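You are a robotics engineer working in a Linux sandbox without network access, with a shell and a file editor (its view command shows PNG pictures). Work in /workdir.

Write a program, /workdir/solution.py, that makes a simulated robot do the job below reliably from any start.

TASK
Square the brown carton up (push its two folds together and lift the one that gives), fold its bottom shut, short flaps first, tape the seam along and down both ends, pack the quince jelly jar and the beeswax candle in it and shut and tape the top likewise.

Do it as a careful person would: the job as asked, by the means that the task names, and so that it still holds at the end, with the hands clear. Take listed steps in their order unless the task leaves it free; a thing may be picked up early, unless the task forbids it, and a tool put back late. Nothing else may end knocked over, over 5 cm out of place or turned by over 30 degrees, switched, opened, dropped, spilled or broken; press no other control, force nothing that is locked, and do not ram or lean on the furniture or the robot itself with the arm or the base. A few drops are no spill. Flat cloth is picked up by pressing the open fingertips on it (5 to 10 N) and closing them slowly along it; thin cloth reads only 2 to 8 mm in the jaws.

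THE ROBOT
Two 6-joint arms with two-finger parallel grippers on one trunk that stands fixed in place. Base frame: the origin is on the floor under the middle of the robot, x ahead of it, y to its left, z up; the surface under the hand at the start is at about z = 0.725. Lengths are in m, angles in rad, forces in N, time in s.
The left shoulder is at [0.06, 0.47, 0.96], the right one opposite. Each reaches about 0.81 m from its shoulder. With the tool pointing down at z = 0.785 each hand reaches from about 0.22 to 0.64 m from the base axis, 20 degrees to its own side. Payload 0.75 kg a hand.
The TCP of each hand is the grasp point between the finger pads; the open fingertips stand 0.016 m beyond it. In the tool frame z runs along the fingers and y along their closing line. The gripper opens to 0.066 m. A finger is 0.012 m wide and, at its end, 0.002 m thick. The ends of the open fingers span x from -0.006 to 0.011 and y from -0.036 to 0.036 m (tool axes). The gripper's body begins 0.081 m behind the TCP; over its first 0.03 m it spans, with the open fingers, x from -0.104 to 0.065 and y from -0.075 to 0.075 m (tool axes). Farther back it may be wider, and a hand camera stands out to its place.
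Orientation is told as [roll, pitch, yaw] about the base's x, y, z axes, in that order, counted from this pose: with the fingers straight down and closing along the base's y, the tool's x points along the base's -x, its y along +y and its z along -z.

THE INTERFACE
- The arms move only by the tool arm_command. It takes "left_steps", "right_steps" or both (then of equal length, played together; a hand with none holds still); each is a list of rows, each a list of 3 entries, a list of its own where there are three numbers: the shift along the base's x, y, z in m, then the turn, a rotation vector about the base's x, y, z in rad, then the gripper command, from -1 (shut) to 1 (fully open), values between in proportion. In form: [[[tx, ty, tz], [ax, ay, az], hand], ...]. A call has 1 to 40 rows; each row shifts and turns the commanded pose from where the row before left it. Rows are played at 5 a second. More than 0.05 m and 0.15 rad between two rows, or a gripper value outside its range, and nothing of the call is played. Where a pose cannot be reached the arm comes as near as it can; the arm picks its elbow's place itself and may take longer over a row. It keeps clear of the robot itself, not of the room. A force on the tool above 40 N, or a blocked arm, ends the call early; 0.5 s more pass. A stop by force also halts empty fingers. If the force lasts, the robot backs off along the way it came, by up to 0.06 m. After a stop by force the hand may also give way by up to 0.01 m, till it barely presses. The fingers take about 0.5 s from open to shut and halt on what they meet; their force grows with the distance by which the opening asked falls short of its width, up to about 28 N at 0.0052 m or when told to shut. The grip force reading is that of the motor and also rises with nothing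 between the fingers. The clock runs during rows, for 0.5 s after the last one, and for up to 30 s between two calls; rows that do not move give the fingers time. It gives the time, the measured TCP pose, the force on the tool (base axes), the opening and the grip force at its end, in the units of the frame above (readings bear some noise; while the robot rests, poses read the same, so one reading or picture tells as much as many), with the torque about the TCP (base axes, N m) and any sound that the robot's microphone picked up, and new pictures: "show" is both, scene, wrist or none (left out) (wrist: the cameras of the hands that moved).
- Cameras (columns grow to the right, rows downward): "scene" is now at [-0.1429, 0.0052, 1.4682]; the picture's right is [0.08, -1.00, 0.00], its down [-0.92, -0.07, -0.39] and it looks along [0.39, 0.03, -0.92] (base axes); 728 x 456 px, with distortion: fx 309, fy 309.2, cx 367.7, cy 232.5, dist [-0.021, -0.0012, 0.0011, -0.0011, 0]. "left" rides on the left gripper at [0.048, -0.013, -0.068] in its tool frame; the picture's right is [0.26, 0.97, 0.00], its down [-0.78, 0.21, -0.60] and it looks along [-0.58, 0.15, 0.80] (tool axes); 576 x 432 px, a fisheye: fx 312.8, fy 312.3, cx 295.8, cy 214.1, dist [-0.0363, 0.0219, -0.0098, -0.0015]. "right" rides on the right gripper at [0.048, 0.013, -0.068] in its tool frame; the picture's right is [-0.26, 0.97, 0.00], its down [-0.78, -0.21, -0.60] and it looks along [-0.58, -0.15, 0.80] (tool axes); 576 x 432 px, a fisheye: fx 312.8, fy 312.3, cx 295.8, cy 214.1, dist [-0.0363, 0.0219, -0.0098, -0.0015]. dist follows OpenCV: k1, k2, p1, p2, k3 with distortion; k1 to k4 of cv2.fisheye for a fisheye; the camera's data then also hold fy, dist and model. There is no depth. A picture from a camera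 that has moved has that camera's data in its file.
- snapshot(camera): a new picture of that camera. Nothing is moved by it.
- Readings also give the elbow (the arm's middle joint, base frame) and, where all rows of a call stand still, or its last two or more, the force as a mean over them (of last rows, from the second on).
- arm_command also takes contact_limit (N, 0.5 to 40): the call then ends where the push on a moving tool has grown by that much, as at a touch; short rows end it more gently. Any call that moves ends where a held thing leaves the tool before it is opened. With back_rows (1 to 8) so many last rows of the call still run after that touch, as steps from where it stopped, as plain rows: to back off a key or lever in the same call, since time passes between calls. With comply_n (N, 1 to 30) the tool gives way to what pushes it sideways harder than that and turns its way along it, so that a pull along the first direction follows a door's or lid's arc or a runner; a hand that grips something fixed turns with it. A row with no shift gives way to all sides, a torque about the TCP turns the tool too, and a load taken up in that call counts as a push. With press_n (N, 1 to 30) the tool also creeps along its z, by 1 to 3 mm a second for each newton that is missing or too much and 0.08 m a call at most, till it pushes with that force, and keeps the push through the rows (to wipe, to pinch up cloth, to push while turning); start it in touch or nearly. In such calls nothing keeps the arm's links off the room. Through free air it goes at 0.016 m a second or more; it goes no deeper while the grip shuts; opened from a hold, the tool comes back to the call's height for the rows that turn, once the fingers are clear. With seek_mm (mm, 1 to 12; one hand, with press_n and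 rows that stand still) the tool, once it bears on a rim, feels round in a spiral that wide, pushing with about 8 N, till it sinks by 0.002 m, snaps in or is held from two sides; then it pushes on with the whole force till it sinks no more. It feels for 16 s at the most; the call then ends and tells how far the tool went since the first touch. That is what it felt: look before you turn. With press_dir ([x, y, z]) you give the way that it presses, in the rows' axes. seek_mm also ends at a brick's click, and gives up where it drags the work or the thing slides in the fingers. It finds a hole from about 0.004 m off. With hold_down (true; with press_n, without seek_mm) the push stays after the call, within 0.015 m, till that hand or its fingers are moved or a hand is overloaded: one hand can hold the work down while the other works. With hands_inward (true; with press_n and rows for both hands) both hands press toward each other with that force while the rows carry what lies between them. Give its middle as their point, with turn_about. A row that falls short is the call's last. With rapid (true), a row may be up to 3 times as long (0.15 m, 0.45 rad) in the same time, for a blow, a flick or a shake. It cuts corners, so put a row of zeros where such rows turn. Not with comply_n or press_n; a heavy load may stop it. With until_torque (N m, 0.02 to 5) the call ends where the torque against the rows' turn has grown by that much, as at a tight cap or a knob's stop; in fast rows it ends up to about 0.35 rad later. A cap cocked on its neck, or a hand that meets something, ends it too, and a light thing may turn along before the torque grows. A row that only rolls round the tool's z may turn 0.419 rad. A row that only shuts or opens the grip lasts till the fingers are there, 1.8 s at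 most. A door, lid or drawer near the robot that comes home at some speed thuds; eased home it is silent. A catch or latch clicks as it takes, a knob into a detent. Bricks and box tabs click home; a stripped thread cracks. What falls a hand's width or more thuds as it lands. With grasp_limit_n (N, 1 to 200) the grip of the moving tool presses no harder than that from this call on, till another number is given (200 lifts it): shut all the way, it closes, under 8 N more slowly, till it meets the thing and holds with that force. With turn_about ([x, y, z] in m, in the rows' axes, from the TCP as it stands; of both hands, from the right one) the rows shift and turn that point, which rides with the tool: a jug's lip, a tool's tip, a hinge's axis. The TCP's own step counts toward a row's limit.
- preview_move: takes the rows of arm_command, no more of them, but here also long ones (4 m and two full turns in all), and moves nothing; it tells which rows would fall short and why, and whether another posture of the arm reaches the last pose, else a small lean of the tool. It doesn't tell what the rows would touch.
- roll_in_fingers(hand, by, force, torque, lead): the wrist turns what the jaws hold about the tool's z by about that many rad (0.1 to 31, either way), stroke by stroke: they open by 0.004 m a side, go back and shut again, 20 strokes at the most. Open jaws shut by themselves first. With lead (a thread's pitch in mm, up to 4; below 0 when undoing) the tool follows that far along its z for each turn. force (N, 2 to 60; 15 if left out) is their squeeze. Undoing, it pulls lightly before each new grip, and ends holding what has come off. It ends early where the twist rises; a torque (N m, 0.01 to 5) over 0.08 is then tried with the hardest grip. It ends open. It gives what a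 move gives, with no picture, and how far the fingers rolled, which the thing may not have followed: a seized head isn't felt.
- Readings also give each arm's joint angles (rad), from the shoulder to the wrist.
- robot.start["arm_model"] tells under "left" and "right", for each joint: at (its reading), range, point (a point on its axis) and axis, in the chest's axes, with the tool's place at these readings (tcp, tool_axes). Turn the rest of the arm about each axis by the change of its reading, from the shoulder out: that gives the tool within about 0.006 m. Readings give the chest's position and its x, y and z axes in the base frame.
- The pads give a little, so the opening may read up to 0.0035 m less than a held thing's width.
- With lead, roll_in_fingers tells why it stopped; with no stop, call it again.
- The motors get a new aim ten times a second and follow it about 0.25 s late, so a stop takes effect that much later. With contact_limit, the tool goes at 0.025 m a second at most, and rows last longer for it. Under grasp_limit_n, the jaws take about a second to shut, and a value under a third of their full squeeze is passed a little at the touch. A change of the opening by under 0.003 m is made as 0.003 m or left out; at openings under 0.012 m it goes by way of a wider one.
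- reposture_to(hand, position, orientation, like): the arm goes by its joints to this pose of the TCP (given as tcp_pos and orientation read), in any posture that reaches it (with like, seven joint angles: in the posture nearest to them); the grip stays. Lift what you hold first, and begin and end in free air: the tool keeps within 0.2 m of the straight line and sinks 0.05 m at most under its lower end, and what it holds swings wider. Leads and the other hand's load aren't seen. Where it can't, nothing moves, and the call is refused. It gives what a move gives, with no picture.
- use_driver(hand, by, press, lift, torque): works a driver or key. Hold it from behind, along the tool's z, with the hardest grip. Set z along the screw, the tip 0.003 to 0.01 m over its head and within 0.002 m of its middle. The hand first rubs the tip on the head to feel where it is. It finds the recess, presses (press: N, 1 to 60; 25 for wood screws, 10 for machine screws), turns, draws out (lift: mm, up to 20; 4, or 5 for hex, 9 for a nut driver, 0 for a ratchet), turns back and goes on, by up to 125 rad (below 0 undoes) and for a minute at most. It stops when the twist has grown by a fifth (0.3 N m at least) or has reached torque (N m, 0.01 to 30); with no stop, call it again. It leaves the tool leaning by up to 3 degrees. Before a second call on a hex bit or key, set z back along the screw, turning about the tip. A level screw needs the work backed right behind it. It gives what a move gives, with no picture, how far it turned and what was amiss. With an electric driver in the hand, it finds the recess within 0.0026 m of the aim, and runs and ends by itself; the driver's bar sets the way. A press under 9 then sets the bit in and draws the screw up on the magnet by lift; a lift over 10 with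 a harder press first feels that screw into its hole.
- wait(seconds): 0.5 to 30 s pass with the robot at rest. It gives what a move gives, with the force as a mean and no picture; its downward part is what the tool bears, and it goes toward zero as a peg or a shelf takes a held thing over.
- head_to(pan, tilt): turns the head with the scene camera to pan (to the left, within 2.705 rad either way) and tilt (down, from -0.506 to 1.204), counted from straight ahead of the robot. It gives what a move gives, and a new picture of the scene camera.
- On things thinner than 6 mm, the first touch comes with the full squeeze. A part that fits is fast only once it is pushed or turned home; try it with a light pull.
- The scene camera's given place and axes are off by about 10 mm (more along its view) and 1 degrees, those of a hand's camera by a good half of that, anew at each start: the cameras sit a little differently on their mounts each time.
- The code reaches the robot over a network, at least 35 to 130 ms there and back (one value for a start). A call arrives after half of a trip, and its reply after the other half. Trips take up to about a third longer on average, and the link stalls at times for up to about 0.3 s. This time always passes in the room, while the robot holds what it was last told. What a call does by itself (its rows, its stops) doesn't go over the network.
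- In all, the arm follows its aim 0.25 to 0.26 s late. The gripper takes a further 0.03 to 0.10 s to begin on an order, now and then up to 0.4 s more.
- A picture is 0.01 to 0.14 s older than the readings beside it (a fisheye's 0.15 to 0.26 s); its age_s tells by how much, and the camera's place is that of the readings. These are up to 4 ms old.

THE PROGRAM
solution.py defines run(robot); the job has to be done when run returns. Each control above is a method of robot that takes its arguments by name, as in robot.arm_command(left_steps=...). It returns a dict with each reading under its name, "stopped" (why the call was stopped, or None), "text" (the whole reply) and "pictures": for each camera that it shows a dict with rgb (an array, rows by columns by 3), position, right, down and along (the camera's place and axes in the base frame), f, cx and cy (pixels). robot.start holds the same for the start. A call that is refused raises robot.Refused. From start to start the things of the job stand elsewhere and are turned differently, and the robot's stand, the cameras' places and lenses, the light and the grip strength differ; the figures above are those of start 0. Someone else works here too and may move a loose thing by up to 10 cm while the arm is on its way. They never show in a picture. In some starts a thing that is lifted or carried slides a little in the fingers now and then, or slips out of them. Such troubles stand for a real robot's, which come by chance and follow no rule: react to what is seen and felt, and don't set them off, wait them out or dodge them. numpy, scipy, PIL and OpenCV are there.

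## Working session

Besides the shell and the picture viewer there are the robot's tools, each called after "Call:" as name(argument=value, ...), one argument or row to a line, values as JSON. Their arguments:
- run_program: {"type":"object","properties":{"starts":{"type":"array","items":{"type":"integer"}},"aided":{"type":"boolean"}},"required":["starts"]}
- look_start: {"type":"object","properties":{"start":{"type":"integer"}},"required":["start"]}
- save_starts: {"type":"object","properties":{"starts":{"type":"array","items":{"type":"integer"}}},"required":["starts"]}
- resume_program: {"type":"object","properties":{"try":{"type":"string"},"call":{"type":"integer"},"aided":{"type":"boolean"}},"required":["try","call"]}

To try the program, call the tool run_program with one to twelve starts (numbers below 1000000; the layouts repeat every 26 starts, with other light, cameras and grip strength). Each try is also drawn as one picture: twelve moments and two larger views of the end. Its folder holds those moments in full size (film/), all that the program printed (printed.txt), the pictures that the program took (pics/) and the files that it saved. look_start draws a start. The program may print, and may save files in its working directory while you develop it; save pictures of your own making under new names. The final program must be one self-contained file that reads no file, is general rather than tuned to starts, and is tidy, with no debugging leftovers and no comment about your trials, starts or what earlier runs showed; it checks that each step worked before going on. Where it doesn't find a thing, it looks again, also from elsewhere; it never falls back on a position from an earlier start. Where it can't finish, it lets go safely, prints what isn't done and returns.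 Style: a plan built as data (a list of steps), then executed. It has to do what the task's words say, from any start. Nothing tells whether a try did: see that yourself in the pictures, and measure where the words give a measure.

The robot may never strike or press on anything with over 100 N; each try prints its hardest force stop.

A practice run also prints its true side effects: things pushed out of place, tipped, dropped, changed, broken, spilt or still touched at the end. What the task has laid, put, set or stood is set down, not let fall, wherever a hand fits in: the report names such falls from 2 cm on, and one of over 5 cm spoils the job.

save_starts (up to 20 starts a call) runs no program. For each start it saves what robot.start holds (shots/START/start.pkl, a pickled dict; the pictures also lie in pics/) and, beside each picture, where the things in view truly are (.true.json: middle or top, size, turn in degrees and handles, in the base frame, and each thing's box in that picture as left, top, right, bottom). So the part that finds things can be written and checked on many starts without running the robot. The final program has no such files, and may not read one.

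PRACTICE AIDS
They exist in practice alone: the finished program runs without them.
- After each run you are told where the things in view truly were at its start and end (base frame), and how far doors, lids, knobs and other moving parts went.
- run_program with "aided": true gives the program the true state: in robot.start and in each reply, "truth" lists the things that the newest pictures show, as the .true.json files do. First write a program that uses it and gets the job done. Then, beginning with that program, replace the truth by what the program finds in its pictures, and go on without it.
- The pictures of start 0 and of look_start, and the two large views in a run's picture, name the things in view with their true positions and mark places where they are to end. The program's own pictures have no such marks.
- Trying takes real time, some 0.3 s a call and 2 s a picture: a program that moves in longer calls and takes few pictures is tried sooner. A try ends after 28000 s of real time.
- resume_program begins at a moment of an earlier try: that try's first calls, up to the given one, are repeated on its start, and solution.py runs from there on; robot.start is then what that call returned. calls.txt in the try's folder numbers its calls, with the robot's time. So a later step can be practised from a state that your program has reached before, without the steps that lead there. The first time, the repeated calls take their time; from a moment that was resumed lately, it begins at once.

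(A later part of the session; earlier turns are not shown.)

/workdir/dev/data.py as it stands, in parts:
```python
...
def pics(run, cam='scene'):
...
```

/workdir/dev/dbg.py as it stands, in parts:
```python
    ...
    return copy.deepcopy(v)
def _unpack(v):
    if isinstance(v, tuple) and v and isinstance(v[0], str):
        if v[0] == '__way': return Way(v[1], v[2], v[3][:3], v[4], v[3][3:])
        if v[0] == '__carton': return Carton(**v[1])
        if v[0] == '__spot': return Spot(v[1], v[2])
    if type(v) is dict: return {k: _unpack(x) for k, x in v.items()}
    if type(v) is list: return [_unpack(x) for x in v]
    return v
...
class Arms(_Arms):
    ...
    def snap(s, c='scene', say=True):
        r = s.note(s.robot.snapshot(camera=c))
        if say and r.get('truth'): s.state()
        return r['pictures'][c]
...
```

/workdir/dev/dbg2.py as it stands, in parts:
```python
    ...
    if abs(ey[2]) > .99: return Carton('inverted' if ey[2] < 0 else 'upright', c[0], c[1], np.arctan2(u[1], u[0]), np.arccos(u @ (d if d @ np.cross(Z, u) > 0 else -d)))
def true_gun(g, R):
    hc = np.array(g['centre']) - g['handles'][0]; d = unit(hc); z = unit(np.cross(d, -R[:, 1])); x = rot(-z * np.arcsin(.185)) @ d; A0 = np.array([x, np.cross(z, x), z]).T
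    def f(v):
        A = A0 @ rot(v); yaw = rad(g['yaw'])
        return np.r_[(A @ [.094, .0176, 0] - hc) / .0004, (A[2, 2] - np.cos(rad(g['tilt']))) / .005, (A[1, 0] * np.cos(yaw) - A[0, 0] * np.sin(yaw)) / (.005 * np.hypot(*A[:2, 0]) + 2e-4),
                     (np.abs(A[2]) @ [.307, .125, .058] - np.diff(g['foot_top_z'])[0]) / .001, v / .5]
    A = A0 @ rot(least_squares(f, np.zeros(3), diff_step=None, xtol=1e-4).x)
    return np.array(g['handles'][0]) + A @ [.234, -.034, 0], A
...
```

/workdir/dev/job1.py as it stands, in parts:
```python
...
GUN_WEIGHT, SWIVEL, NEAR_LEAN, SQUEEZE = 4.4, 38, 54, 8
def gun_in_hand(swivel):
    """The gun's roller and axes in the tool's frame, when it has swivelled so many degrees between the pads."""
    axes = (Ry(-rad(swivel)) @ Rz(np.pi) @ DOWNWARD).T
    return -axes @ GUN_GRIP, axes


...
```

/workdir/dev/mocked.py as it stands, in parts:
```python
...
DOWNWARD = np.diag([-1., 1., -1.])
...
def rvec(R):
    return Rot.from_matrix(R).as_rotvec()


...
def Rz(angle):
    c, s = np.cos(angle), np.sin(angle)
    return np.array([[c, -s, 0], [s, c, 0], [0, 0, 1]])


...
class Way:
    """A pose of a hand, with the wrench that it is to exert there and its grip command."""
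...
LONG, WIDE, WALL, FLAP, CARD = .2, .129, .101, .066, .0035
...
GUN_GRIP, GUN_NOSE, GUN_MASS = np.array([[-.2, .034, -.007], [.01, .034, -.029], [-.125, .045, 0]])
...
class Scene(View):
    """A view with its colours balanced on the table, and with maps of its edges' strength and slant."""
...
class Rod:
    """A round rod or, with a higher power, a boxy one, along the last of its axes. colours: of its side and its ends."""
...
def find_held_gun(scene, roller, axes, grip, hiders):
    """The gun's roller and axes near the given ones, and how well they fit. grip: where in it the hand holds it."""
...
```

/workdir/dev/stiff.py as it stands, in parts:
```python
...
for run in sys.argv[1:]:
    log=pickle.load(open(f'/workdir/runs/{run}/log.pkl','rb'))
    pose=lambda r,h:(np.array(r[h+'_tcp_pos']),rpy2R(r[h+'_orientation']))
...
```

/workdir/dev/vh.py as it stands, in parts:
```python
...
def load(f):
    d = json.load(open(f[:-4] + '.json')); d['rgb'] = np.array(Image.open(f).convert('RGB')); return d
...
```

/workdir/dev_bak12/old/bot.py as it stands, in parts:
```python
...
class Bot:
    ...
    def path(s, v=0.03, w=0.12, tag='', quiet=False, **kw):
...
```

```bash
cd /workdir/dev; cat eye2.py; cat vh.py; cat tt.py; cat res.py; cat p.sh
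```

```text
TABLE_COLOUR, TAPE = np.float32([230, 190, 145]), .048


def ramp(values, nought, one):
    return np.clip((values - nought) / (one - nought), 0, 1).astype(np.float32)


class Scene(View):
    """A view with its colours balanced on the table, and with maps of its edges' strength and slant."""

    def __init__(self, picture, mount):
        super().__init__(picture, mount)
        smooth = blurred(self.rgb, .7)
        table = pixels(smooth, self.project(grid(np.linspace(.26, .62, 40), np.linspace(-.5, .5, 80), [TABLE])[None]))[0]
        wood = (table[:, 0] > 1.05 * table[:, 1]) & (table[:, 0] > .6 * np.percentile(table[:, 0], 97))
        red, green, blue = np.moveaxis(smooth * (TABLE_COLOUR / np.median(table[wood], 0) if wood.sum() > 20 else 1), -1, 0)
        self.light = red + green + blue
        self.warm, self.green = (red - blue) / (self.light + 40), (green - red) / (self.light + 40)
        grey = (np.abs(self.warm - .02) < .06) & (np.abs(self.green + .02) < .035) & (self.light < 500)
        _, parts, sizes, _ = cv2.connectedComponentsWithStats(cv2.morphologyEx(grey.astype(np.uint8), cv2.MORPH_OPEN, np.ones((4, 4), np.uint8)))
        self.robot = ((parts > 0) & (sizes[parts, cv2.CC_STAT_AREA] > 160)).astype(np.uint8)
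        hidden = cv2.dilate(self.robot, np.ones((6, 6), np.uint8)).astype(np.float32)
        down, right = np.gradient(np.dstack([np.log(self.light + 60), 5 * self.warm, 3 * self.green]), axis=(0, 1))
        slant = blurred(np.dstack([(right * right - down * down).sum(-1), 2 * (right * down).sum(-1)]), .8)
        energy = np.linalg.norm(slant, axis=-1, keepdims=True) + 1e-9
        slant *= np.log1p(energy / .02 ** 2) ** .6 / energy * (1 - hidden[..., None])
        fine = np.dstack([slant, hidden]).astype(np.float32)
        self.maps = fine, blurred(fine, 1.3), blurred(fine, 2.5)
        self.colours = {'green': ramp(self.green, 0, .05), 'orange': ramp(self.warm, .19, .25), 'pale': ramp(self.warm, .36, .26) * ramp(self.green, .04, .01),
                        'black': ramp(self.warm, .2, .14) * ramp(self.green, .05, .02) * ramp(self.light, 340, 250),
                        'white': ramp(self.warm, .1, .07) * ramp(self.green, .02, 0) * ramp(self.light, 450, 520)}

    def hue(self, colour, points):
        """For rows of points: what share of them has this colour."""
        return pixels(self.colours[colour], self.project(points)).mean(-1)

    def edginess(self, points, tangents, level):
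        """For rows of points on edges: how well the picture bears each out, and how far it is hidden."""
        uv, n = self.across(points, tangents)
        a, b, hidden = np.moveaxis(pixels(self.maps[level], uv), -1, 0)
        return a * (n[..., 0] ** 2 - n[..., 1] ** 2) + 2 * b * n[..., 0] * n[..., 1], hidden


def climb(score, start, spread, levels=(2, 2, 1, 1, 1, 0, 0, 0, 0, 0, 0, 0), count=160):
    """The best parameters near start. score takes rows of them and how blurred a picture to use."""
    draw, mean, cov = np.random.default_rng(0), np.array(start, float), np.diag(np.square(spread) + 1e-12)
    for level in levels:
        tried = mean + draw.standard_normal((count, len(mean))) @ np.linalg.cholesky(cov).T
        best = tried[np.argsort(-score(tried, level))[:count // 8]] - mean
        mean, cov = mean + best.mean(0), .25 * cov + .75 * best.T @ best / len(best)
    return mean


def peaks(tried, scores, apart, count):
    """The best few rows that lie apart from each other."""
    found = []
    for _ in range(count):
        found.append(tried[scores.argmax()])
        scores = np.where((np.abs(tried - found[-1]) < apart).all(1), -np.inf, scores)
    return found


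def grid(*axes):
    return np.stack(np.meshgrid(*axes), -1).reshape(-1, len(axes))


class CartonModel:
    """The carton's panels and edges, as sums of its axes u, d and t, its walls' normals and its flaps' ways."""

    def __init__(self, carton):
        self.stance = carton.stance
        u, d, t, short, long, *flaps = np.eye(9)
        other_shut = carton.stance == 'upright' or (carton.stance == 'lying' and carton.taped)
        self.panels, lines = [], []
        for i, (side, is_long) in enumerate(((-1, 0), (1, 0), (-1, 1), (1, 1))):
            way, half, out = (u, LONG / 2, side * long) if is_long else (d, WIDE / 2, side * short)
            middle = side * (WIDE / 2 * d if is_long else LONG / 2 * u) + CARD / 2 * out
            corner = middle - half * way - WALL / 2 * t
            self.panels.append((corner, 2 * half * way, WALL * t))
            if is_long:
                lines += [(corner + k * LONG * u + CARD / 2 * (2 * k - 1) * short, WALL * t, 1) for k in (0, 1)]
            ends = (1, flaps[i], carton.flaps[i] > .3), (-1, -out if other_shut else -t, other_shut)
            for end, flap, folded in ends:
                inset = 0 if is_long else .004
                hinge, width = middle + end * (WALL / 2 - inset) * t - (half - .002) * way, 2 * (half - .002) * way
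                lines.append((hinge, width, 1 if folded else .4))
                if end > 0 or not other_shut:
                    self.panels.append((hinge, width, FLAP * flap))
                    lines += [(hinge, FLAP * flap, 1), (hinge + width, FLAP * flap, 1), (hinge + FLAP * flap, width, 1)]
        if carton.taped and carton.stance != 'lying':
            for edge in (-TAPE / 2 * d, TAPE / 2 * d):
                start = edge + (WALL + CARD) / 2 * t - (LONG / 2 + CARD) * u
                lines += [(start, (LONG + 2 * CARD) * u, 1), (start, -3 * CELL * t, 1)]
        samples = [(a + k * b, b / np.abs(b).max(), weight) for a, b, weight in lines
                   for n in [int(np.abs(b).max() / .011)] for k in (np.arange(n) + .5) / n]
        self.points, self.tangents, self.weights = map(np.array, zip(*samples))

    def axes(self, rows):
        """rows: x, y, yaw, angle, and the folds of the short flaps, the near one and the far one."""
        x, y, yaw, angle, *folds = (column[:, None] for column in np.atleast_2d(rows).T)
        u, level = np.cos(yaw) * X + np.sin(yaw) * Y, np.cos(yaw) * Y - np.sin(yaw) * X
        up = Z + 0 * u
        long, t, z = (up, -level, CARD + WIDE / 2 * np.sin(angle)) if self.stance == 'lying' else (level, up, HEIGHT[self.stance])
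        d, short = np.cos(angle) * u + np.sin(angle) * long, np.sin(angle) * u - np.cos(angle) * long
        flaps = [np.cos(fold) * t - np.sin(fold) * out for fold, out in zip([folds[0]] + folds, (-short, short, -long, long))]
        return (x * X + y * Y + (TABLE + z) * Z)[:, None], np.stack([u, d, t, short, long] + flaps, 1)

    def in_view(self, row, eye):
        """Which of the edges' points no panel hides."""
        centre, axes = (a[0] for a in self.axes(row))
        points, seen = centre + self.points @ axes, True
        rays = eye - points
        for corner, a, b in np.array(self.panels) @ axes:
            normal = np.cross(a, b)
            far = (centre + corner - points) @ normal / (rays @ normal + 1e-12)
            on = (points + far[:, None] * rays - centre - corner) @ np.linalg.pinv([a, b])
            seen &= ~((far > .003) & (np.abs(on - .5) < .5).all(1))
        return seen

    def scorer(self, scene, row, every=1):
        """Scores rows of parameters by the edges that are in view at this one."""
        k = np.flatnonzero(self.in_view(row, scene.place))[::every]

        def score(rows, level, hidden_worth=.4):
            centre, axes = self.axes(rows)
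            edge, hidden = scene.edginess(centre + self.points[k] @ axes, self.tangents[k] @ axes, level)
            return (edge + hidden_worth * hidden) @ self.weights[k] / self.weights[k].sum()
        return score

    def fit(self, scene, row, spread):
        row = climb(self.scorer(scene, row, 2), row, spread, (2, 1, 1, 1, 0, 0))
        row = climb(self.scorer(scene, row), row, .3 * spread, (0,) * 6)
        return self.scorer(scene, row)(row, 0)[0], row

    def sheared(self, row, angle, side):
        """The row with another angle, the near or the far wall staying in its place."""
        new = row + np.r_[0, 0, 0, angle, 0, 0, 0]
        new[:2] += side * WIDE / 2 * (self.axes(new)[1][0, 1] - self.axes(row)[1][0, 1])[:2]
        return new


def find_carton(scene, prior, rigid=False):
    """The carton, in the stance of prior and within a hand's width of it, and how well it fits.
    If rigid, it keeps the shape of prior."""
    model, folds = CartonModel(prior), prior.flaps[1:]
    loose = np.where((folds > .3) & (folds[1] < 1.4), .1, .02) * (prior.stance != 'lying')

    def best(starts):
        fits = [model.fit(scene, row, np.r_[.004, .004, .035, np.r_[.04 * (row[3] > .1), loose] * (not rigid)]) for row in starts]
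        return max(fits, key=lambda fit: fit[0])[1]
    angles = rad([2, 25, 50, 70, 88]) if prior.stance == 'lying' and not prior.taped else rad([80, 89, 98])
    starts, shifts = [prior.row], np.arange(-.128, .129, .008)
    for angle in [prior.angle] if rigid else angles:
        tried = grid(prior.x + shifts, prior.y + shifts, prior.yaw + rad(np.arange(-42, 43, 6)), [angle], *folds[:, None])
        scores = model.scorer(scene, tried[len(tried) // 2], 3)(tried, 2)
        starts += peaks(tried, scores, np.r_[.02, .02, .2, np.ones(4)], 2)
    row = best(starts)
    if row[3] > .1 and not rigid:
        row = best([row] + [model.sheared(np.r_[row[:4], folds], angle, side) for angle in (-.12, .12) for side in (-1, 1)])
    return prior.but(x=row[0], y=row[1], yaw=row[2], angle=max(row[3], rad(2))), model.scorer(scene, row)(row, 0)[0]
import numpy as np, cv2, json, glob, pickle, time, sys
from PIL import Image
from scipy.optimize import least_squares
from scipy.spatial import cKDTree
np.set_printoptions(precision=3, suppress=True, linewidth=200)
import os
for _f in ['head.py', 'kin_old.py', 'kin.py', 'arms.py', 'model.py', 'job1.py'] + sorted(glob.glob('/workdir/dev/eye[0-9].py')): exec(compile(open(os.path.join('/workdir/dev', _f)).read(), _f, 'exec'))
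from data import pics
def load(f):
    d = json.load(open(f[:-4] + '.json')); d['rgb'] = np.array(Image.open(f).convert('RGB')); return d
def shot(n):
    f = f'/workdir/shots/{n}/pics/000_scene.png'; T = json.load(open(f[:-4] + '.true.json')); T = T if isinstance(T, list) else T['things']
    return load(f), {x['name'].replace('brown carton ', ''): x for x in T}
def true_carton(T):
    exs = [s * np.array(T[n]['axis']) for n, s in (('front bottom flap', -1), ('back bottom flap', 1), ('front top flap', 1), ('back top flap', -1)) if n in T]
    eys = [-np.array(T[n]['axis']) for n in ('left wall', 'back wall', 'right wall') if n in T]
    w = [T[n]['now'] for n in ('left wall', 'right wall') if n in T] + [180 - T[n]['now'] for n in ('back wall',) if n in T]
    if not exs or not eys or 'brown carton' not in T: return None
    ex = unit(np.mean(exs, 0)); ey = np.mean(eys, 0); ey = unit(ey - ex * (ey @ ex)); ez = np.cross(ex, ey); th = rad(w[0])
    d = np.cos(th) * ex + np.sin(th) * ez; c = np.array(T['brown carton']['centre']) + .0018 * ez + .0645 * d
    g = lambda n, e, df=0: rad(T[f'{n} {e} flap']['now']) if f'{n} {e} flap' in T else df
    if abs(ez[2]) > .998:
        u = ex if ex[1] < 0 else -ex; d = d if d[2] > 0 else -d
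        return Carton('lying', c[0], c[1], np.arctan2(u[1], u[0]), np.arccos(u @ d), taped=g('front', 'bottom') > 1.4 or g('back', 'bottom') > 1.4)
    if abs(ey[2]) > .998:
        st = 'inverted' if ey[2] < 0 else 'upright'; e = 'bottom' if st == 'inverted' else 'top'
        u = ex if ex[1] < 0 else -ex; far = np.cross(Z, u); lo = ('front', 'back') if d @ far > 0 else ('back', 'front'); d = d if d @ far > 0 else -d
        l = [g(lo[0], e, g(lo[1], e)), g(lo[1], e, g(lo[0], e))]; s = g('left', e, g('right', e, 1.8 if max(l) > .3 else 0))
        return Carton(st, c[0], c[1], np.arctan2(u[1], u[0]), np.arccos(u @ d), [s, s] + l)
def overlay(scene, pts, col=(0, 255, 255), im=None, s=3):
    if im is None: im = cv2.resize(scene.rgb.astype(np.uint8), None, fx=s, fy=s, interpolation=cv2.INTER_CUBIC)
    for q in scene.project(pts): cv2.circle(im, (int((q[0] + .5) * s), int((q[1] + .5) * s)), 1, col, -1)
    return im
def carton_pts(scene, c):
    m = CartonModel(c); row = np.r_[c.x, c.y, c.yaw, c.angle, c.flaps[1:]]; o, a = m.axes(row)
    return (o[0] + m.points @ a[0])[m.in_view(row, scene.place)]
_cal = {}
def cal(run):
    if run not in _cal:
        P = [load(p['file']) for p in pics(run) if p['call'] == 'head_to']; m = camera_mount(P); _cal[run] = m
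    return _cal[run]
"""python3 tt.py RUN t0 t1 : true roller in the true carton's frame"""
import sys, pickle, glob
exec(''.join(open(f).read() for f in ('head.py','kin.py','model.py')))
src = open('dbg2.py').read(); exec(src[:src.index('def _report')])
def felt(r, o, A, c):
    q = np.delete(r['right_joint angles'], 2); p, R, J = links('right', q)
    w = np.r_[r['right_ft_force'], r['right_ft_torque']] + 4.4 * np.r_[Z, np.cross(o + A @ GUN_MASS - p, Z)]
    sig = np.array([.3, 3, 2, .26, .5, .08]); out = []
    for n in (c.u, Z):
        a = J.T @ np.r_[n, np.cross(o - p, n)] / sig; out.append(a @ (J.T @ w / sig) / (a @ a))
    return out + [J.T @ w]
def rows(run, t0=0, t1=1e9):
    L = pickle.load(open(glob.glob('/workdir/runs/' + run + '*')[0] + '/log.pkl', 'rb'))
    for n, kw, r in L:
        if not r.get('truth') or 'right_tcp_pos' not in r: continue
        T = {t['name'].replace('brown carton ', ''): t for t in r['truth']}
        c = true_carton(T); g = T.get('green tape gun')
        if not c or not g or c.stance == 'lying' or g['tilt'] < 50: continue
        R = Rot.from_euler('xyz', r['right_orientation']).as_matrix() @ DOWNWARD
        d = unit(np.array(g['centre']) - g['handles'][0]); z = unit(np.cross(d, -R[:, 1])); x = rot(-z * np.arcsin(.185)) @ d; y = np.cross(z, x)
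        if not (t0 <= r['clock'] <= t1): continue
        o, A = true_gun(g, R); x, y, z = A.T; v = o - c.top
        yield dict(t=r['clock'], n=len(kw.get('right_steps', [])), along=-v @ c.u * 1e3, side=v @ c.d * 1e3, z=v[2] * 1e3, lean=np.degrees(np.arcsin(x @ c.u)), roll=np.degrees(np.arcsin(x @ c.d)),
                   twist=np.degrees(np.arcsin(z @ c.u)), jaw=np.degrees(np.arcsin(z @ R[:, 1])), pry=np.degrees(np.arcsin(x @ R[:, 1])), swivel=np.degrees(np.arcsin(x @ R[:, 2])), F=np.array(r['right_ft_force']) @ np.array([-c.u, c.d, Z]).T,
                   op=r['right_opening'], felt=felt(r, o, A, c), M=np.array(r['right_ft_torque']) @ np.array([x, y, z]).T, arm=(np.array(r['right_tcp_pos']) - o) @ np.array([x, y, z]).T * 1e3, heard=r.get('heard') or '', c=c, FL=r['left_ft_force'][2], gf=r['right_grasp_force'], stop=(r.get('stopped') or '')[:30])
if __name__ == '__main__':
    for w in rows(sys.argv[1], float(sys.argv[2]), float(sys.argv[3])):
        if float(sys.argv[2]) <= w['t'] <= float(sys.argv[3]) and (w['n'] > 1 or w['heard'] or len(sys.argv) > 4):
            print('%5.1f al%5.0f sd%3.0f z%4.0f lean%3.0f roll%3.0f tw%3.0f jaw%3.0f pry%3.0f sw%3.0f Fu%5.1f Fz%5.1f op%5.1f L%3.0f box %3.0f %3.0f %3.0f' % (w['t'], w['along'], w['side'], w['z'], w['lean'], w['roll'], w['twist'], w['jaw'], w['pry'], w['swivel'], *w['felt'][:2], w['op'] * 1e3, w['FL'], w['c'].x * 1e3, w['c'].y * 1e3, np.degrees(w['c'].yaw)), w['heard'], w['stop'])
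"""python3 res.py RUN [INDEX|cCALL] -> ord.py with the state before that step (its first time); without, lists the steps"""
import sys, pickle, glob
run = glob.glob('/workdir/runs/' + sys.argv[1] + '*')[0]
calls = [(int(l.split()[0]), float(l.split()[1]), l.split()[3]) for l in open(run + '/calls.txt') if l.split()[0].isdigit()]
S = pickle.load(open(run + '/states.pkl', 'rb'))
def call_at(t): return min((c for c in calls if c[2] == 'wait'), key=lambda c: abs(c[1] - t))[0]
if len(sys.argv) < 3:
    print([(v['index'], v['before'], t, call_at(t)) for t, v in S.items() if 'before' in v]); sys.exit()
if sys.argv[2][0] == 'c': n = int(sys.argv[2][1:]); t = [c[1] for c in calls if c[0] == n][0]; k = min(S, key=lambda x: abs(x - t))
else: k = [t for t, v in S.items() if 'before' in v and v['index'] == int(sys.argv[2])][int(sys.argv[3]) if len(sys.argv) > 3 else 0]; n = call_at(k)
print('try', run.split('/')[-1], 'call', n, 't', k); open('/workdir/dev/ord.py', 'w').write('RESUME = %r\n' % pickle.dumps(S[k]))
#!/bin/bash
# p.sh RUN [pattern] : printed output, shortened
f=$(ls -d /workdir/runs/$1* | head -1); g=$f/log.txt; [ -f $g ] || g=$f/printed.txt; cat $g | sed 's/  */ /g; s/np.float64//g' | cut -c1-${W:-150} | grep -E "${2:-.}"
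```

```bash
cd /workdir/dev; cat mock.py truth.py t35.py tc.py; ls ../runs | tail -8
```

```text
"""Kinematic dry run: python3 mock.py RUNDIR CALL  |  python3 mock.py shots/N"""
import sys, pickle, runpy, copy, json, os
sys.path.insert(0, '/workdir/dev')
from geo import *
GP = gun_pts()
class Mock:
    mock = True
    class Refused(Exception): pass
    def __init__(s, src, call=None):
        s.truth = {}
        if call is None:
            st = pickle.load(open(src + '/start.pkl', 'rb'))
            for c in ('scene', 'left', 'right'):
                for t in json.load(open(f'{src}/pics/000_{c}.true.json'))['things']: s.truth[t['name']] = t
        else:
            log = pickle.load(open(src + '/log.pkl', 'rb')); st = {}
            for n, kw, r in log[:call + 1 if call >= 0 else None]:
                st.update(r)
                for t in r.get('truth') or []: s.truth[t['name']] = t
        s.st = st; st['truth'] = list(s.truth.values()); s.start = copy.deepcopy(st); s.n = 0
        if call is not None and 'RESUME' in open('/workdir/dev/mocked.py').read()[:40000]: s.fix = True
        s.pose = {h: (np.array(st[h + '_tcp_pos']), rpy2R(st[h + '_orientation'])) for h in SH}
    def reply(s): s.n += 1; s.st['stopped'] = None; s.st['text'] = ''; s.st['mock'] = True; s.st['pictures'] = {'scene': None, 'left': None, 'right': None}; r = copy.deepcopy(s.st); r['pictures'] = {c: {} for c in r['pictures']}; return r
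    W = {}
    C = None
    def world(s, **kw):
        if 'carton' in kw:
            c = kw.pop('carton'); v = np.cross(c.t, c.u)
            if c.stance == 'lying': s.C = (c.c, np.column_stack([c.u, Z, c.t]), np.array([.1 + .0645 * abs(np.cos(c.angle)), .002 + .0645 * np.sin(c.angle), .1165]))
            else:
                up = .066 * max(np.cos(c.flaps).max(), 0); lo = .725; hi = c.top[2] + up
                s.C = (np.r_[c.c[:2], (lo + hi) / 2], np.column_stack([c.u, v, Z]), np.array([.1035, .068, (hi - lo) / 2]))
        s.W.update(kw)
    def clash(s, worst):
        P = {h: arm_pts(h, joints(s.st, h), s.st[h + '_opening']) for h in SH}; d = {}
        far = {h: P[h][np.linalg.norm(P[h] - s.pose[h][0], axis=1) > .045] for h in SH}
        d['hands'] = dpts(P['left'], P['right'])
        for h in SH:
            d[h + '-board'] = dboard(P[h]); d[h + '-table'] = far[h][:, 2].min() - .725
            if s.travel and s.C: d[h + '-travel'] = dbox(P[h], *s.C)
            for n, b in s.W.items():
                if n != 'gun' and b is not None: d[h + '-' + n] = dbox(far[h], *b)
        if s.W.get('gun') is not None:
            p, R = s.pose['right']; o, G = s.W['gun']; g = p + (o + GP @ G.T) @ R.T
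            d['gun-left'] = dpts(g, P['left']); d['gun-board'] = dboard(g); body = GP[:, 0] < -.03
            d['gun-table'] = g[:, 2].min() - .725
            for n, b in s.W.items():
                if n != 'gun' and b is not None: d['gun-' + n] = dbox(g[body], *b)
        for k, v in d.items(): worst[k] = min(worst.get(k, 9), v)
    def arm_command(s, **kw):
        hs = [h for h in SH if kw.get(h + '_steps')]; bad = {}; worst = {}
        n = len(kw[hs[0] + '_steps']); assert n <= 40
        touch = 'contact_limit' in kw
        import traceback; s.travel = any(f.name == 'travel' for f in traceback.extract_stack())
        if touch: n = max(1, int(n * .55))
        for i in range(n):
            for h in hs:
                t, a, g = kw[h + '_steps'][i]; p, R = s.pose[h]; q = joints(s.st, h)
                assert np.linalg.norm(t) <= .05 and np.linalg.norm(a) <= .15 and -1 <= g <= 1, (t, a, g)
                p = p + t; R = rot(a) @ R; qs = ik(h, p, R)
                if not qs: bad[h] = ('reach', p)
                else:
                    q1 = min(qs, key=lambda x: np.abs(x - q).sum())
                    if margin(q1) < 0 or np.abs(q1 - q).max() > .6: bad[h] = ('limit/jump', np.degrees(q).round(), np.degrees(q1).round())
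                    q = q1; worst[h + '-limit'] = min(worst.get(h + '-limit', 9), margin(q) / 5); worst[h + '-q5'] = min(worst.get(h + '-q5', 9), abs(q[4]) / 10)
                s.pose[h] = p, R; s.st[h + '_tcp_pos'] = np.round(p, 4).tolist(); s.st[h + '_orientation'] = R2rpy(R).tolist(); s.st[h + '_joint angles'] = np.insert(q, 2, 0).tolist()
                s.st[h + '_opening'] = round((g + 1) * .033, 4)
            s.clash(worst)
        if bad: print('!!!!!!', bad)
        near = {k: round(float(v), 3) for k, v in worst.items() if v < float(os.environ.get('NEAR', .015)) and (k.split('-')[0] not in SH or k.split('-')[0] in hs)}
        if near:
            import traceback
            st = [f for f in traceback.extract_stack() if 'mocked' in f.filename and f.name not in ('move', 'f', 'place', 'travel', 'settle', 'shift')]
            print('   ## near', f'{st[-1].name}:{st[-1].lineno}', near)
        s.st['clock'] = round(s.st['clock'] + .5 + .2 * n, 1)
        r = s.reply()
        if touch: r['stopped'] = 'touch'
        return r
    def reposture_to(s, hand, position, orientation, like):
        s.pose[hand] = np.array(position), rpy2R(orientation); s.st[hand + '_tcp_pos'] = position; s.st[hand + '_orientation'] = orientation; s.st[hand + '_joint angles'] = like
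        if margin(np.delete(like, 2)) < 0: print('!!!!! post', hand, np.degrees(like).round())
        return s.reply()
    def __getattr__(s, n): return lambda **kw: s.reply()
if __name__ == '__main__':
    runpy.run_path('/workdir/dev/mocked.py')['run'](Mock(sys.argv[1], int(sys.argv[2]) if len(sys.argv) > 2 else None))
def rect_pts(c, size, yaw):
    A = Rz(rad(yaw)); g = np.array(np.meshgrid(np.linspace(-.5, .5, 30) * size[0], np.linspace(-.5, .5, 30) * size[1], [0])).reshape(3, -1).T
    return (np.array(c) + g @ A.T)[:, :2]
class Eyes:
    def __init__(s, arms): s.b = s.arms = arms; s.began = 'RESUME' in globals(); s.mount = None
    def calibrate(s): pass
    def carton(s, priors):
        if s.began: return priors[0]
        s.began = 1; return true_carton(s.b.T)
    def carton_stayed(s, *c): return True
    gun_stayed = carton_stayed
    def item_under_hand(s, *a): return True
    def bare_pieces(s, box): return 0
    def gun(s):
        g = s.b.T.get('green tape gun') or {'handles': [[.27, -.38, .754]], 'yaw': 0}
        if 'gun' in OPT and s.b.job.gun_astray: return Spot(s.b.job.gun_home.p + [*OPT['gun'][:2], 0], rad(OPT.pop('gun')[2]))
        return Spot(np.array(g['handles'][0]) + Rz(rad(g['yaw'])) @ (GUN_MASS + [.234, -.034, 0]), rad(g['yaw']))
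    def held_gun(s, roller, axes, grip, box): return roller, axes
    def item(s, name): return Spot(np.r_[s.b.T[name]['centre'][:2], TRAY])
    def clutter(s):
        T = s.b.T; gun = s.gun(); a = np.linspace(0, 2 * np.pi, 24); ring = np.c_[np.cos(a), np.sin(a)]
        l = T.get('carton leaflet') or {'centre': [.7, 0, 0], 'size': [.42, .193], 'yaw': -90}
        leaf = rect_pts(l['centre'], l['size'], l['yaw']); tray = rect_pts(T['gift tray']['centre'], T['gift tray']['size'], T['gift tray']['yaw'])
        g = np.vstack([[-.11, .058] + .055 * ring, .012 * ring, np.linspace([-.295, .045], [-.17, .045], 10), np.linspace([-.07, .09], [-.01, .026], 8)])
        tall = np.vstack([leaf, gun.point(0 * Z)[:2] + g @ Rz(gun.yaw)[:2, :2].T] + [T[n]['centre'][:2] + .025 * ring for n in ('quince jelly jar', 'beeswax candle')])
        return np.vstack([tall, tray]), tall
import sys, os; sys.argv=['x']
from tt import *
runs=sorted(os.path.basename(os.path.dirname(p)) for p in glob.glob('/workdir/runs/*/log.pkl'))
out=[]
for run in runs:
    if run<'078': continue
    try: R=list(rows(run))
    except Exception as e: continue
    cur=[]
    def flush():
        if len(cur)>2 and abs(cur[-1]['z']-cur[0]['z'])>18:
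            m=lambda k: np.mean([w[k] for w in cur[len(cur)//2:]])
            print('%-12s %6.1f %s z %3.0f..%3.0f sd %3.0f lean %3.0f roll %3.0f tw %3.0f jaw %3.0f al %4.0f pry %3.0f M %.1f..%.1f op %.0f'%(run,cur[0]['t'],'far ' if cur[0]['along']<0 else 'near',cur[0]['z'],cur[-1]['z'],m('side'),m('lean'),m('roll'),m('twist'),m('jaw'),m('along'),m('pry'),min(w['M'][2] for w in cur),max(w['M'][2] for w in cur),m('op')*1e3),
                  ' '.join('%s%.0f'%(''.join(s[0] for s in w['heard'].split()),-w['z']) for w in cur if w['heard']))
    for w in R:
        far = -127<w['along']<-108 and w['z']<3 and w['M'][2]>.3
        near = 108<w['along']<132 and w['z']<5 and w['M'][2]<-.55 and w['lean']>35
        if far or near: cur.append(w)
        else: flush(); cur=[]
"""python3 tc.py RUN t0 t1 : true carton and read fingertips in its frame"""
import sys, pickle, glob
exec(''.join(open(f).read() for f in ('head.py','kin.py','model.py')))
src = open('dbg2.py').read(); exec(src[:src.index('def _report')])
L = pickle.load(open(glob.glob('/workdir/runs/' + sys.argv[1] + '*')[0] + '/log.pkl', 'rb'))
for n, kw, r in L:
    if not r.get('truth') or 'right_tcp_pos' not in r or not float(sys.argv[2]) <= r['clock'] <= float(sys.argv[3]): continue
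    T = {t['name'].replace('brown carton ', ''): t for t in r['truth']}; c = true_carton(T)
    e = 'top' if c and c.stance == 'upright' else 'bottom'
    fl = ' '.join('%3.0f' % T[f'{k} {e} flap']['now'] if f'{k} {e} flap' in T else '  ?' for k in ('left', 'right', 'front', 'back'))
    if not c: print(r['clock'], 'tilted', T.get('brown carton', {}).get('tilt'), fl); continue
    o = '%5.1f box %3.0f %3.0f %3.0f %3.0f t%d [%s]' % (r['clock'], c.x * 1e3, c.y * 1e3, np.degrees(c.yaw), np.degrees(c.angle), T['brown carton']['tilt'], fl)
    A = np.array([c.u, np.cross(c.t, c.u), c.t])
    for h in HANDS:
        R = Rot.from_euler('xyz', r[h + '_orientation']).as_matrix() @ DOWNWARD
        o += ' %s %4.0f%4.0f%4.0f F%3.0f%3.0f%3.0f' % (h[0].upper(), *A @ (r[h + '_tcp_pos'] + .016 * R[:, 2] - c.top) * 1e3, *A @ r[h + '_ft_force'])
    print(o, r.get('heard') or '', (r.get('stopped') or '')[:30])
083_start5
084_start5
085_start5
086_start1
087_start2
087_start21
087_start4
087_start9
```

```bash
cd /workdir/dev; cat data.py; cat > t36.py <<'EOF'
"""dataset of held-gun pictures"""
from vh import *
src = open('dbg2.py').read(); _tc = true_carton; exec(src[src.index('def true_gun'):src.index('def _report')])
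src = open('dbg.py').read(); exec(src[src.index('def _unpack'):src.index('np.set_print')])
def build(runs):
    D = []
    for run in runs:
        S = pickle.load(open(f'/workdir/runs/{run}/states.pkl', 'rb')); L = pickle.load(open(f'/workdir/runs/{run}/log.pkl', 'rb'))
        for p in pics(run):
            if p['cam'] != 'scene' or p['call'] != 'snapshot': continue
            r = p['reply']; k = min(S, key=lambda t: abs(t - r['clock'])); job = _unpack(S[k]['job'])
            T = {t['name'].replace('brown carton ', ''): t for t in r.get('truth') or []}; g = T.get('green tape gun')
            if job['in_hand'] is None or not g or g['tilt'] < 50: continue
            R = Rot.from_euler('xyz', r['right_orientation']).as_matrix() @ DOWNWARD
            D.append(dict(run=run, t=r['clock'], file=p['file'], p=np.array(r['right_tcp_pos']), R=R, carton=S[k]['job']['carton'], mount=S[k]['mount'], true=true_gun(g, R), index=S[k]['index'], M=np.array(r['right_ft_torque']) @ R))
    return D
if __name__ == '__main__':
    print(pics('087_start4')[10].keys())
EOF
python3 t36.py
```

```text
"""Pictures of a run, with their step, truth and the hands' readings."""
import pickle, glob, os, numpy as np, json
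from PIL import Image
def pics(run, cam='scene'):
    d = glob.glob('/workdir/runs/' + run + '*')[0]
    L = pickle.load(open(d + '/log.pkl', 'rb')); S = pickle.load(open(d + '/states.pkl', 'rb'))
    ends = sorted((t, v['after']) for t, v in S.items() if 'after' in v)
    cache = d + f'/sums_{cam}.pkl'
    if not os.path.exists(cache): pickle.dump({int(np.asarray(Image.open(f).convert('RGB'), np.int64).sum()): f for f in glob.glob(d + f'/pics/*_{cam}.png')}, open(cache, 'wb'))
    sums = pickle.load(open(cache, 'rb')); out = []; last = None
    for i, (n, kw, r) in enumerate(L):
        if 'left_tcp_pos' in r: last = r
        p = r.get('pictures', {}).get(cam)
        if p and p['rgb'] in sums:
            t = last['clock']
            out.append(dict(file=sums[p['rgb']], call=n, kw=kw, t=t, step=next((s for e, s in ends if e >= t), '?'), last=last,
                            truth={x['name'].replace('brown carton ', ''): x for x in r.get('truth') or []}))
    return out
dict_keys(['file', 'call', 'kw', 't', 'step', 'last', 'truth'])
```

```bash
cd /workdir/dev; cat > t36.py <<'EOF'
"""dataset of held-gun pictures, and the chain of estimates on it"""
from vh import *
src = open('dbg2.py').read(); exec(src[src.index('def true_gun'):src.index('def _report')])
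src = open('dbg.py').read(); exec(src[src.index('def _unpack'):src.index('np.set_print')])
def build(runs):
    D = []
    for run in runs:
        S = pickle.load(open(f'/workdir/runs/{run}/states.pkl', 'rb'))
        for p in pics(run):
            if p['call'] != 'snapshot': continue
            r = p['last']; k = min(S, key=lambda t: abs(t - r['clock'])); job = _unpack(S[k]['job'])
            g = p['truth'].get('green tape gun')
            if job['in_hand'] is None or not g or g['tilt'] < 50: continue
            R = Rot.from_euler('xyz', r['right_orientation']).as_matrix() @ DOWNWARD
            keep = '/workdir/held/%s_%s' % (run, os.path.basename(p['file']))
            os.makedirs('/workdir/held', exist_ok=True); os.system('cp %s %s; cp %s %s' % (p['file'], keep, p['file'][:-4] + '.json', keep[:-4] + '.json'))
            D.append(dict(run=run, t=r['clock'], file=keep, p=np.array(r['right_tcp_pos']), R=R, carton=S[k]['job']['carton'], mount=S[k]['mount'], true=true_gun(g, R), index=S[k]['index'],
                          fresh=np.allclose(job['in_hand'][0], gun_in_hand(SWIVEL)[0]), M=np.array(r['right_ft_torque']) @ R, op=r['right_opening'], F=S[k]['arms']['goal']['right'][3][:3]))
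    return D
def chain(D, say=True):
    E = []
    for d in D:
        if d['fresh']: ih = gun_in_hand(SWIVEL)
        box = _unpack(d['carton']); p, R = d['p'], d['R']
        hider = Rod(box.top - .085 * Z, [LONG + 2 * CARD, WIDE + 2 * CARD, .17], (None, None), Rz(box.yaw), 40)
        prior = p + R @ ih[0], R @ ih[1]
        seen, q = find_held_gun(Scene(load(d['file']), d['mount']), *prior, Way(p, R) if NEW else p, [hider])
        if q < 1.6: seen = prior
        ih = R.T @ (seen[0] - p), R.T @ seen[1]
        o, A = d['true']; e = np.r_[(seen[0] - o) @ A * 1e3, np.degrees(rvec(A.T @ seen[1]))]; E.append(e)
        n = gun_in_hand(SWIVEL); tr = np.degrees(rvec(R.T @ A @ n[1].T)); g = (R.T @ (o + A @ GUN_GRIP - p)) * 1e3
        if say: print(d['run'][4:], '%5.1f i%2d' % (d['t'], d['index']), 'F%2.0f' % np.linalg.norm(d['F']), 'Mz%5.2f' % d['M'][2], 'true tool rot', tr.round(), 'grip', g.round(), 'q %.2f err' % q, e.round())
    return np.array(E)
NEW = 'hand' in find_held_gun.__code__.co_varnames
if __name__ == '__main__':
    if not os.path.exists('/workdir/held/D.pkl'): D = build(['087_start9', '087_start2', '087_start4', '087_start21']); pickle.dump(D, open('/workdir/held/D.pkl', 'wb'))
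    D = pickle.load(open('/workdir/held/D.pkl', 'rb')); D = [d for d in D if d['run'].endswith(tuple(sys.argv[1].split(',')))]
    t = time.time(); E = chain(D, len(sys.argv) > 2); print(len(D), 'time', time.time() - t, 'mean', E.mean(0).round(1), 'rms', np.sqrt((E ** 2).mean(0)).round(1), '90%', np.percentile(abs(E), 90, axis=0).round(1))
EOF
python3 t36.py start9 v | sed 's/  */ /g; s/\. / /g; s/\.\]/]/g'
```

```text
start9 254.4 i 6 F 0 Mz 0.01 true tool rot [-1 -0 -1] grip [ 6 1 -1] q 2.78 err [ 1 3 1 1 -1 1]
start9 257.4 i 7 F 0 Mz 0.01 true tool rot [-2 -0 -2] grip [ 6 1 -0] q 2.95 err [ 3 7 -2 3 -0 2]
start9 261.4 i 7 F 0 Mz 0.00 true tool rot [ 1 -0 0] grip [6 1 0] q 2.97 err [ 2 6 1 -1 -0 1]
start9 267.8 i 7 F 7 Mz-0.75 true tool rot [ 4 -1 -8] grip [8 3 1] q 3.08 err [ 3 1 -0 2 -1 -0]
start9 282.1 i 7 F 0 Mz 0.11 true tool rot [ 3 -5 -2] grip [9 2 1] q 2.69 err [ 3 1 1 -1 -1 -0]
start9 288.2 i 7 F 7 Mz 0.10 true tool rot [ 1 -5 -3] grip [7 3 0] q 2.66 err [ 4 3 -0 0 -0 -0]
start9 313.6 i 8 F 0 Mz 0.17 true tool rot [ 1 -5 -3] grip [7 3 1] q 2.44 err [ 4 2 -2 1 -0 -0]
start9 319.5 i 8 F 7 Mz-0.00 true tool rot [-1 -5 -4] grip [ 7 3 -0] q 2.37 err [ 6 2 -3 2 -1 -1]
start9 353.5 i 9 F 0 Mz 0.29 true tool rot [ 0 -5 -2] grip [ 4 4 -4] q 2.39 err [ 6 -2 -6 -1 2 -1]
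start9 357.1 i 9 F 7 Mz-0.37 true tool rot [ 1 -5 -2] grip [ 4 4 -3] q 2.46 err [ 3 -3 -5 0 1 -1]
start9 371.3 i 9 F 0 Mz 0.28 true tool rot [ 1 -6 -1] grip [ 5 4 -2] q 2.73 err [ 0 1 -1 0 0 0]
start9 377.8 i 9 F 7 Mz 0.73 true tool rot [-2 -5 6] grip [ 7 3 -1] q 2.82 err [ 1 1 -1 -0 -0 0]
start9 409.1 i10 F 0 Mz 0.01 true tool rot [-1 -4 6] grip [11 1 2] q 2.87 err [ 1 2 2 -0 -0 1]
start9 765.6 i20 F 0 Mz 0.05 true tool rot [-0 -0 -1] grip [ 6 1 -0] q 2.75 err [ 2 3 1 0 -1 1]
start9 768.5 i21 F 0 Mz 0.00 true tool rot [-0 -0 -0] grip [6 0 0] q 2.93 err [ 3 6 -1 0 -0 2]
start9 772.4 i21 F 0 Mz 0.02 true tool rot [ 0 -1 -0] grip [7 1 0] q 2.93 err [ 2 4 -0 -0 -0 1]
start9 778.8 i21 F 7 Mz-0.87 true tool rot [ 6 -2 -6] grip [8 2 1] q 2.92 err [ 4 4 2 -3 -1 -0]
start9 793.1 i21 F 0 Mz 0.11 true tool rot [ 1 -5 -4] grip [9 3 0] q 2.57 err [ 4 3 -1 1 -1 -0]
start9 798.4 i21 F 7 Mz 0.04 true tool rot [-1 -4 -4] grip [ 7 3 -0] q 2.42 err [ 6 3 -2 3 -1 -0]
start9 823.6 i22 F 0 Mz 0.14 true tool rot [-1 -5 -3] grip [7 3 1] q 2.28 err [ 7 5 -3 2 -0 -0]
start9 828.8 i22 F 7 Mz 0.02 true tool rot [-1 -4 -3] grip [ 7 3 -0] q 2.25 err [ 7 2 -1 -0 -1 -1]
start9 866.9 i23 F 0 Mz 0.27 true tool rot [-0 -4 -2] grip [ 4 4 -3] q 2.37 err [ 3 -2 -3 0 0 -1]
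start9 871.8 i23 F 7 Mz-0.34 true tool rot [-0 -4 -2] grip [ 4 4 -3] q 2.48 err [ 0 -2 -2 -0 0 -1]
start9 883.4 i23 F 0 Mz 0.28 true tool rot [ 0 -4 -2] grip [ 4 4 -3] q 2.73 err [-0 0 -1 0 -0 0]
start9 889.1 i23 F 7 Mz 0.75 true tool rot [-1 -1 7] grip [ 5 4 -2] q 2.72 err [ 0 3 1 0 -0 1]
start9 921.3 i24 F 0 Mz 0.02 true tool rot [-2 1 6] grip [10 2 1] q 2.89 err [ 1 2 1 2 -0 1]
26 time 7.415223836898804 mean [ 2.9 2.1 -0.9 0.4 -0.3 0.1] rms [3.6 3.2 2.1 1.3 0.6 0.8] 90% [5.8 5.1 2.8 2.5 0.9 1.4]
```

```bash
cd /workdir/dev; python3 t36.py start2,start4,start21 v | sed 's/  */ /g; s/\. / /g; s/\.\]/]/g; s/true tool rot//; s/start//' > /tmp/old.txt; wc -l /tmp/old.txt; grep -v 'F 0' /tmp/old.txt | awk 'NR<=60'; tail -1 /tmp/old.txt
```

```text
126 /tmp/old.txt
2 274.1 i 7 F 7 Mz-0.67  [ -1 -11 -7] grip [ 2 0 -12] q 3.02 err [ 2 3 -1 2 -0 0]
2 291.4 i 7 F 7 Mz 0.09  [ -1 -10 -4] grip [ 3 2 -11] q 2.67 err [ 6 4 -0 -2 -0 -0]
2 320.6 i 8 F 7 Mz 0.09  [-3 -9 -4] grip [ 4 5 -10] q 2.27 err [10 5 -4 -1 0 -1]
2 358.3 i 9 F 7 Mz-0.17  [-5 -7 -2] grip [ 8 10 -7] q 2.60 err [-1 -1 -1 0 1 -1]
2 375.2 i 9 F 7 Mz 0.60  [-7 -5 4] grip [10 9 -6] q 2.98 err [-2 2 1 -1 0 0]
2 400.8 i 9 F 9 Mz 0.23  [-3 -7 1] grip [ 9 10 -7] q 2.78 err [ 1 1 -2 0 0 0]
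2 537.0 i 7 F 7 Mz-0.62  [ 2 -12 -5] grip [ -0 -1 -13] q 2.76 err [ -2 -21 7 -14 0 -8]
2 556.5 i 7 F 9 Mz-0.89  [ 1 -12 -7] grip [ 2 1 -12] q 2.80 err [ 4 5 0 0 -1 0]
2 576.4 i 7 F 7 Mz 0.01  [ -1 -11 -3] grip [ 2 -0 -10] q 2.37 err [ 5 2 0 -1 -0 -1]
2 605.5 i 8 F 7 Mz 0.08  [ -2 -10 -2] grip [ 2 2 -9] q 2.24 err [ 7 5 1 -1 -1 -1]
2 643.5 i 9 F 7 Mz-0.29  [-6 -6 -1] grip [ 9 10 -7] q 1.94 err [-2 -6 2 -2 1 -4]
2 661.9 i 9 F 7 Mz 0.75  [-6 -4 6] grip [11 9 -5] q 2.40 err [-4 -0 0 -1 1 -0]
2 1088.7 i21 F 7 Mz-0.76  [ -2 -11 -8] grip [ 2 -2 -12] q 2.84 err [ 2 3 -2 3 -0 0]
2 1107.0 i21 F 7 Mz 0.03  [-2 -9 -5] grip [ 3 2 -10] q 2.39 err [ 6 5 -0 -1 0 0]
2 1135.7 i22 F 7 Mz 0.02  [-3 -8 -3] grip [ 4 3 -10] q 2.22 err [10 7 -1 -5 -0 0]
2 1174.9 i23 F 7 Mz-0.29  [-7 -4 -1] grip [11 9 -7] q 2.57 err [-4 1 2 -0 0 -0]
2 1192.3 i23 F 7 Mz 0.89  [-4 2 9] grip [12 9 -6] q 2.74 err [-2 1 -2 -2 1 0]
2 1211.5 i23 F 9 Mz 0.33  [ 2 7 11] grip [ 8 10 -9] q 2.69 err [ 2 -0 -1 -1 0 -0]
4 342.3 i 7 F 7 Mz-0.70  [ 3 -8 -6] grip [10 -0 1] q 3.13 err [ 0 1 5 -3 -0 -0]
4 358.4 i 7 F 7 Mz 0.04  [-3 -8 -5] grip [12 -2 0] q 2.76 err [ 1 2 1 1 0 -0]
4 388.4 i 8 F 7 Mz 0.05  [-2 -8 -2] grip [12 -2 1] q 2.39 err [ 1 3 1 1 -0 0]
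4 427.8 i 9 F 7 Mz-0.33  [ 1 -8 -1] grip [11 -5 1] q 2.67 err [-1 3 5 -1 -1 0]
4 447.6 i 9 F 7 Mz 0.62  [ 4 3 15] grip [12 -3 -0] q 2.79 err [ 4 2 2 -3 1 -0]
4 473.1 i 9 F 9 Mz 0.38  [ 1 9 22] grip [14 -1 -0] q 2.89 err [ 2 2 1 0 0 -0]
4 498.5 i 9 F 9 Mz 0.36  [-1 3 13] grip [13 -3 0] q 2.85 err [ 1 6 3 2 -0 1]
4 523.5 i 9 F 9 Mz 0.36  [-0 3 14] grip [14 -3 1] q 2.86 err [ 2 3 3 -1 -0 0]
4 547.0 i 9 F 9 Mz 0.33  [-0 3 14] grip [13 -3 1] q 2.87 err [1 4 0 1 1 0]
4 570.0 i 9 F 9 Mz 0.33  [-0 3 13] grip [13 -3 1] q 2.71 err [ 1 3 2 -0 0 0]
21 316.1 i 7 F 7 Mz-0.69  [ 3 -3 -11] grip [16 6 9] q 3.13 err [ 5 6 -1 1 -0 0]
21 338.2 i 7 F 9 Mz-0.99  [ -2 2 -23] grip [23 2 9] q 2.93 err [ 4 5 -2 3 -0 -0]
21 363.5 i 7 F 9 Mz-1.20  [ 1 2 -22] grip [27 -3 12] q 2.92 err [ 3 3 3 -0 -1 -1]
21 383.2 i 7 F 9 Mz 0.42  [ 1 15 9] grip [35 8 4] q 2.80 err [ 12 55 -40 -9 9 13]
21 404.2 i 7 F 9 Mz-0.99  [ 2 2 -14] grip [37 -1 10] q 2.95 err [ 5 7 -1 1 -1 -0]
21 425.3 i 7 F 7 Mz 0.03  [-2 1 -7] grip [32 2 6] q 2.58 err [ 8 9 -2 1 -0 0]
21 448.3 i 7 F 9 Mz-0.10  [-2 0 -5] grip [33 2 6] q 2.64 err [ 6 6 -0 1 -1 -0]
21 473.6 i 7 F 9 Mz 0.06  [-3 2 -3] grip [36 4 6] q 2.54 err [ 9 10 -3 1 0 1]
21 612.3 i 7 F 7 Mz-0.68  [ 4 -2 -12] grip [14 4 9] q 2.97 err [ 4 4 3 -1 -0 -0]
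21 636.5 i 7 F 9 Mz-0.96  [ -2 3 -23] grip [21 1 10] q 2.74 err [ 3 3 -2 4 -0 -1]
21 659.5 i 7 F 7 Mz 0.09  [-3 -1 -6] grip [14 3 4] q 2.57 err [ 6 6 -1 -0 0 0]
21 682.7 i 7 F 9 Mz-0.19  [-3 -4 -6] grip [14 3 4] q 2.59 err [ 7 7 -3 1 -0 0]
21 707.4 i 7 F 9 Mz-0.02  [ 2 -7 -3] grip [18 1 7] q 2.44 err [ 6 10 -1 -1 -0 1]
21 855.3 i 7 F 7 Mz-0.74  [ 2 0 -14] grip [16 5 11] q 2.74 err [ 3 3 0 2 -1 -1]
21 873.6 i 7 F 7 Mz 0.06  [ 2 -5 -2] grip [11 3 6] q 2.56 err [ 5 5 1 -2 0 0]
21 903.1 i 8 F 7 Mz 0.07  [ 2 -6 -2] grip [9 1 5] q 2.62 err [ 4 4 -0 -0 0 -0]
21 947.9 i 9 F 7 Mz-0.26  [ 8 -9 -1] grip [-0 -7 -8] q 2.44 err [13 -5 -6 -0 0 -1]
21 969.5 i 9 F 7 Mz 0.29  [ 4 -6 8] grip [ 3 -8 -8] q 2.66 err [12 -2 -8 -0 1 -0]
21 994.0 i 9 F 9 Mz 0.24  [ 6 -8 6] grip [ 4 -8 -8] q 2.63 err [ 8 4 -3 0 -0 1]
21 1019.6 i 9 F 7 Mz-0.18  [ 8 -7 1] grip [ 1 -7 -8] q 2.44 err [ 8 -2 -5 -0 1 -0]
21 1039.5 i 9 F 7 Mz 0.26  [ 5 -7 8] grip [ 5 -9 -9] q 2.59 err [ 8 -0 -4 -0 1 0]
21 1066.6 i 9 F 9 Mz 0.28  [ 5 -8 8] grip [ 6 -8 -8] q 2.62 err [ 7 3 -1 0 0 1]
21 1095.1 i 9 F 9 Mz 1.01  [ 8 -3 21] grip [ 6 -3 -8] q 2.78 err [ 5 0 -0 -2 1 -0]
125 time 35.44075083732605 mean [ 3.6 4.3 -0.6 -0.3 0.1 0.3] rms [5.4 9 4.5 2.4 1 2 ] 90% [8.4 9.5 4.2 2.8 0.9 1.8]
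125 time 35.44075083732605 mean [ 3.6 4.3 -0.6 -0.3 0.1 0.3] rms [5.4 9 4.5 2.4 1 2 ] 90% [8.4 9.5 4.2 2.8 0.9 1.8]
```

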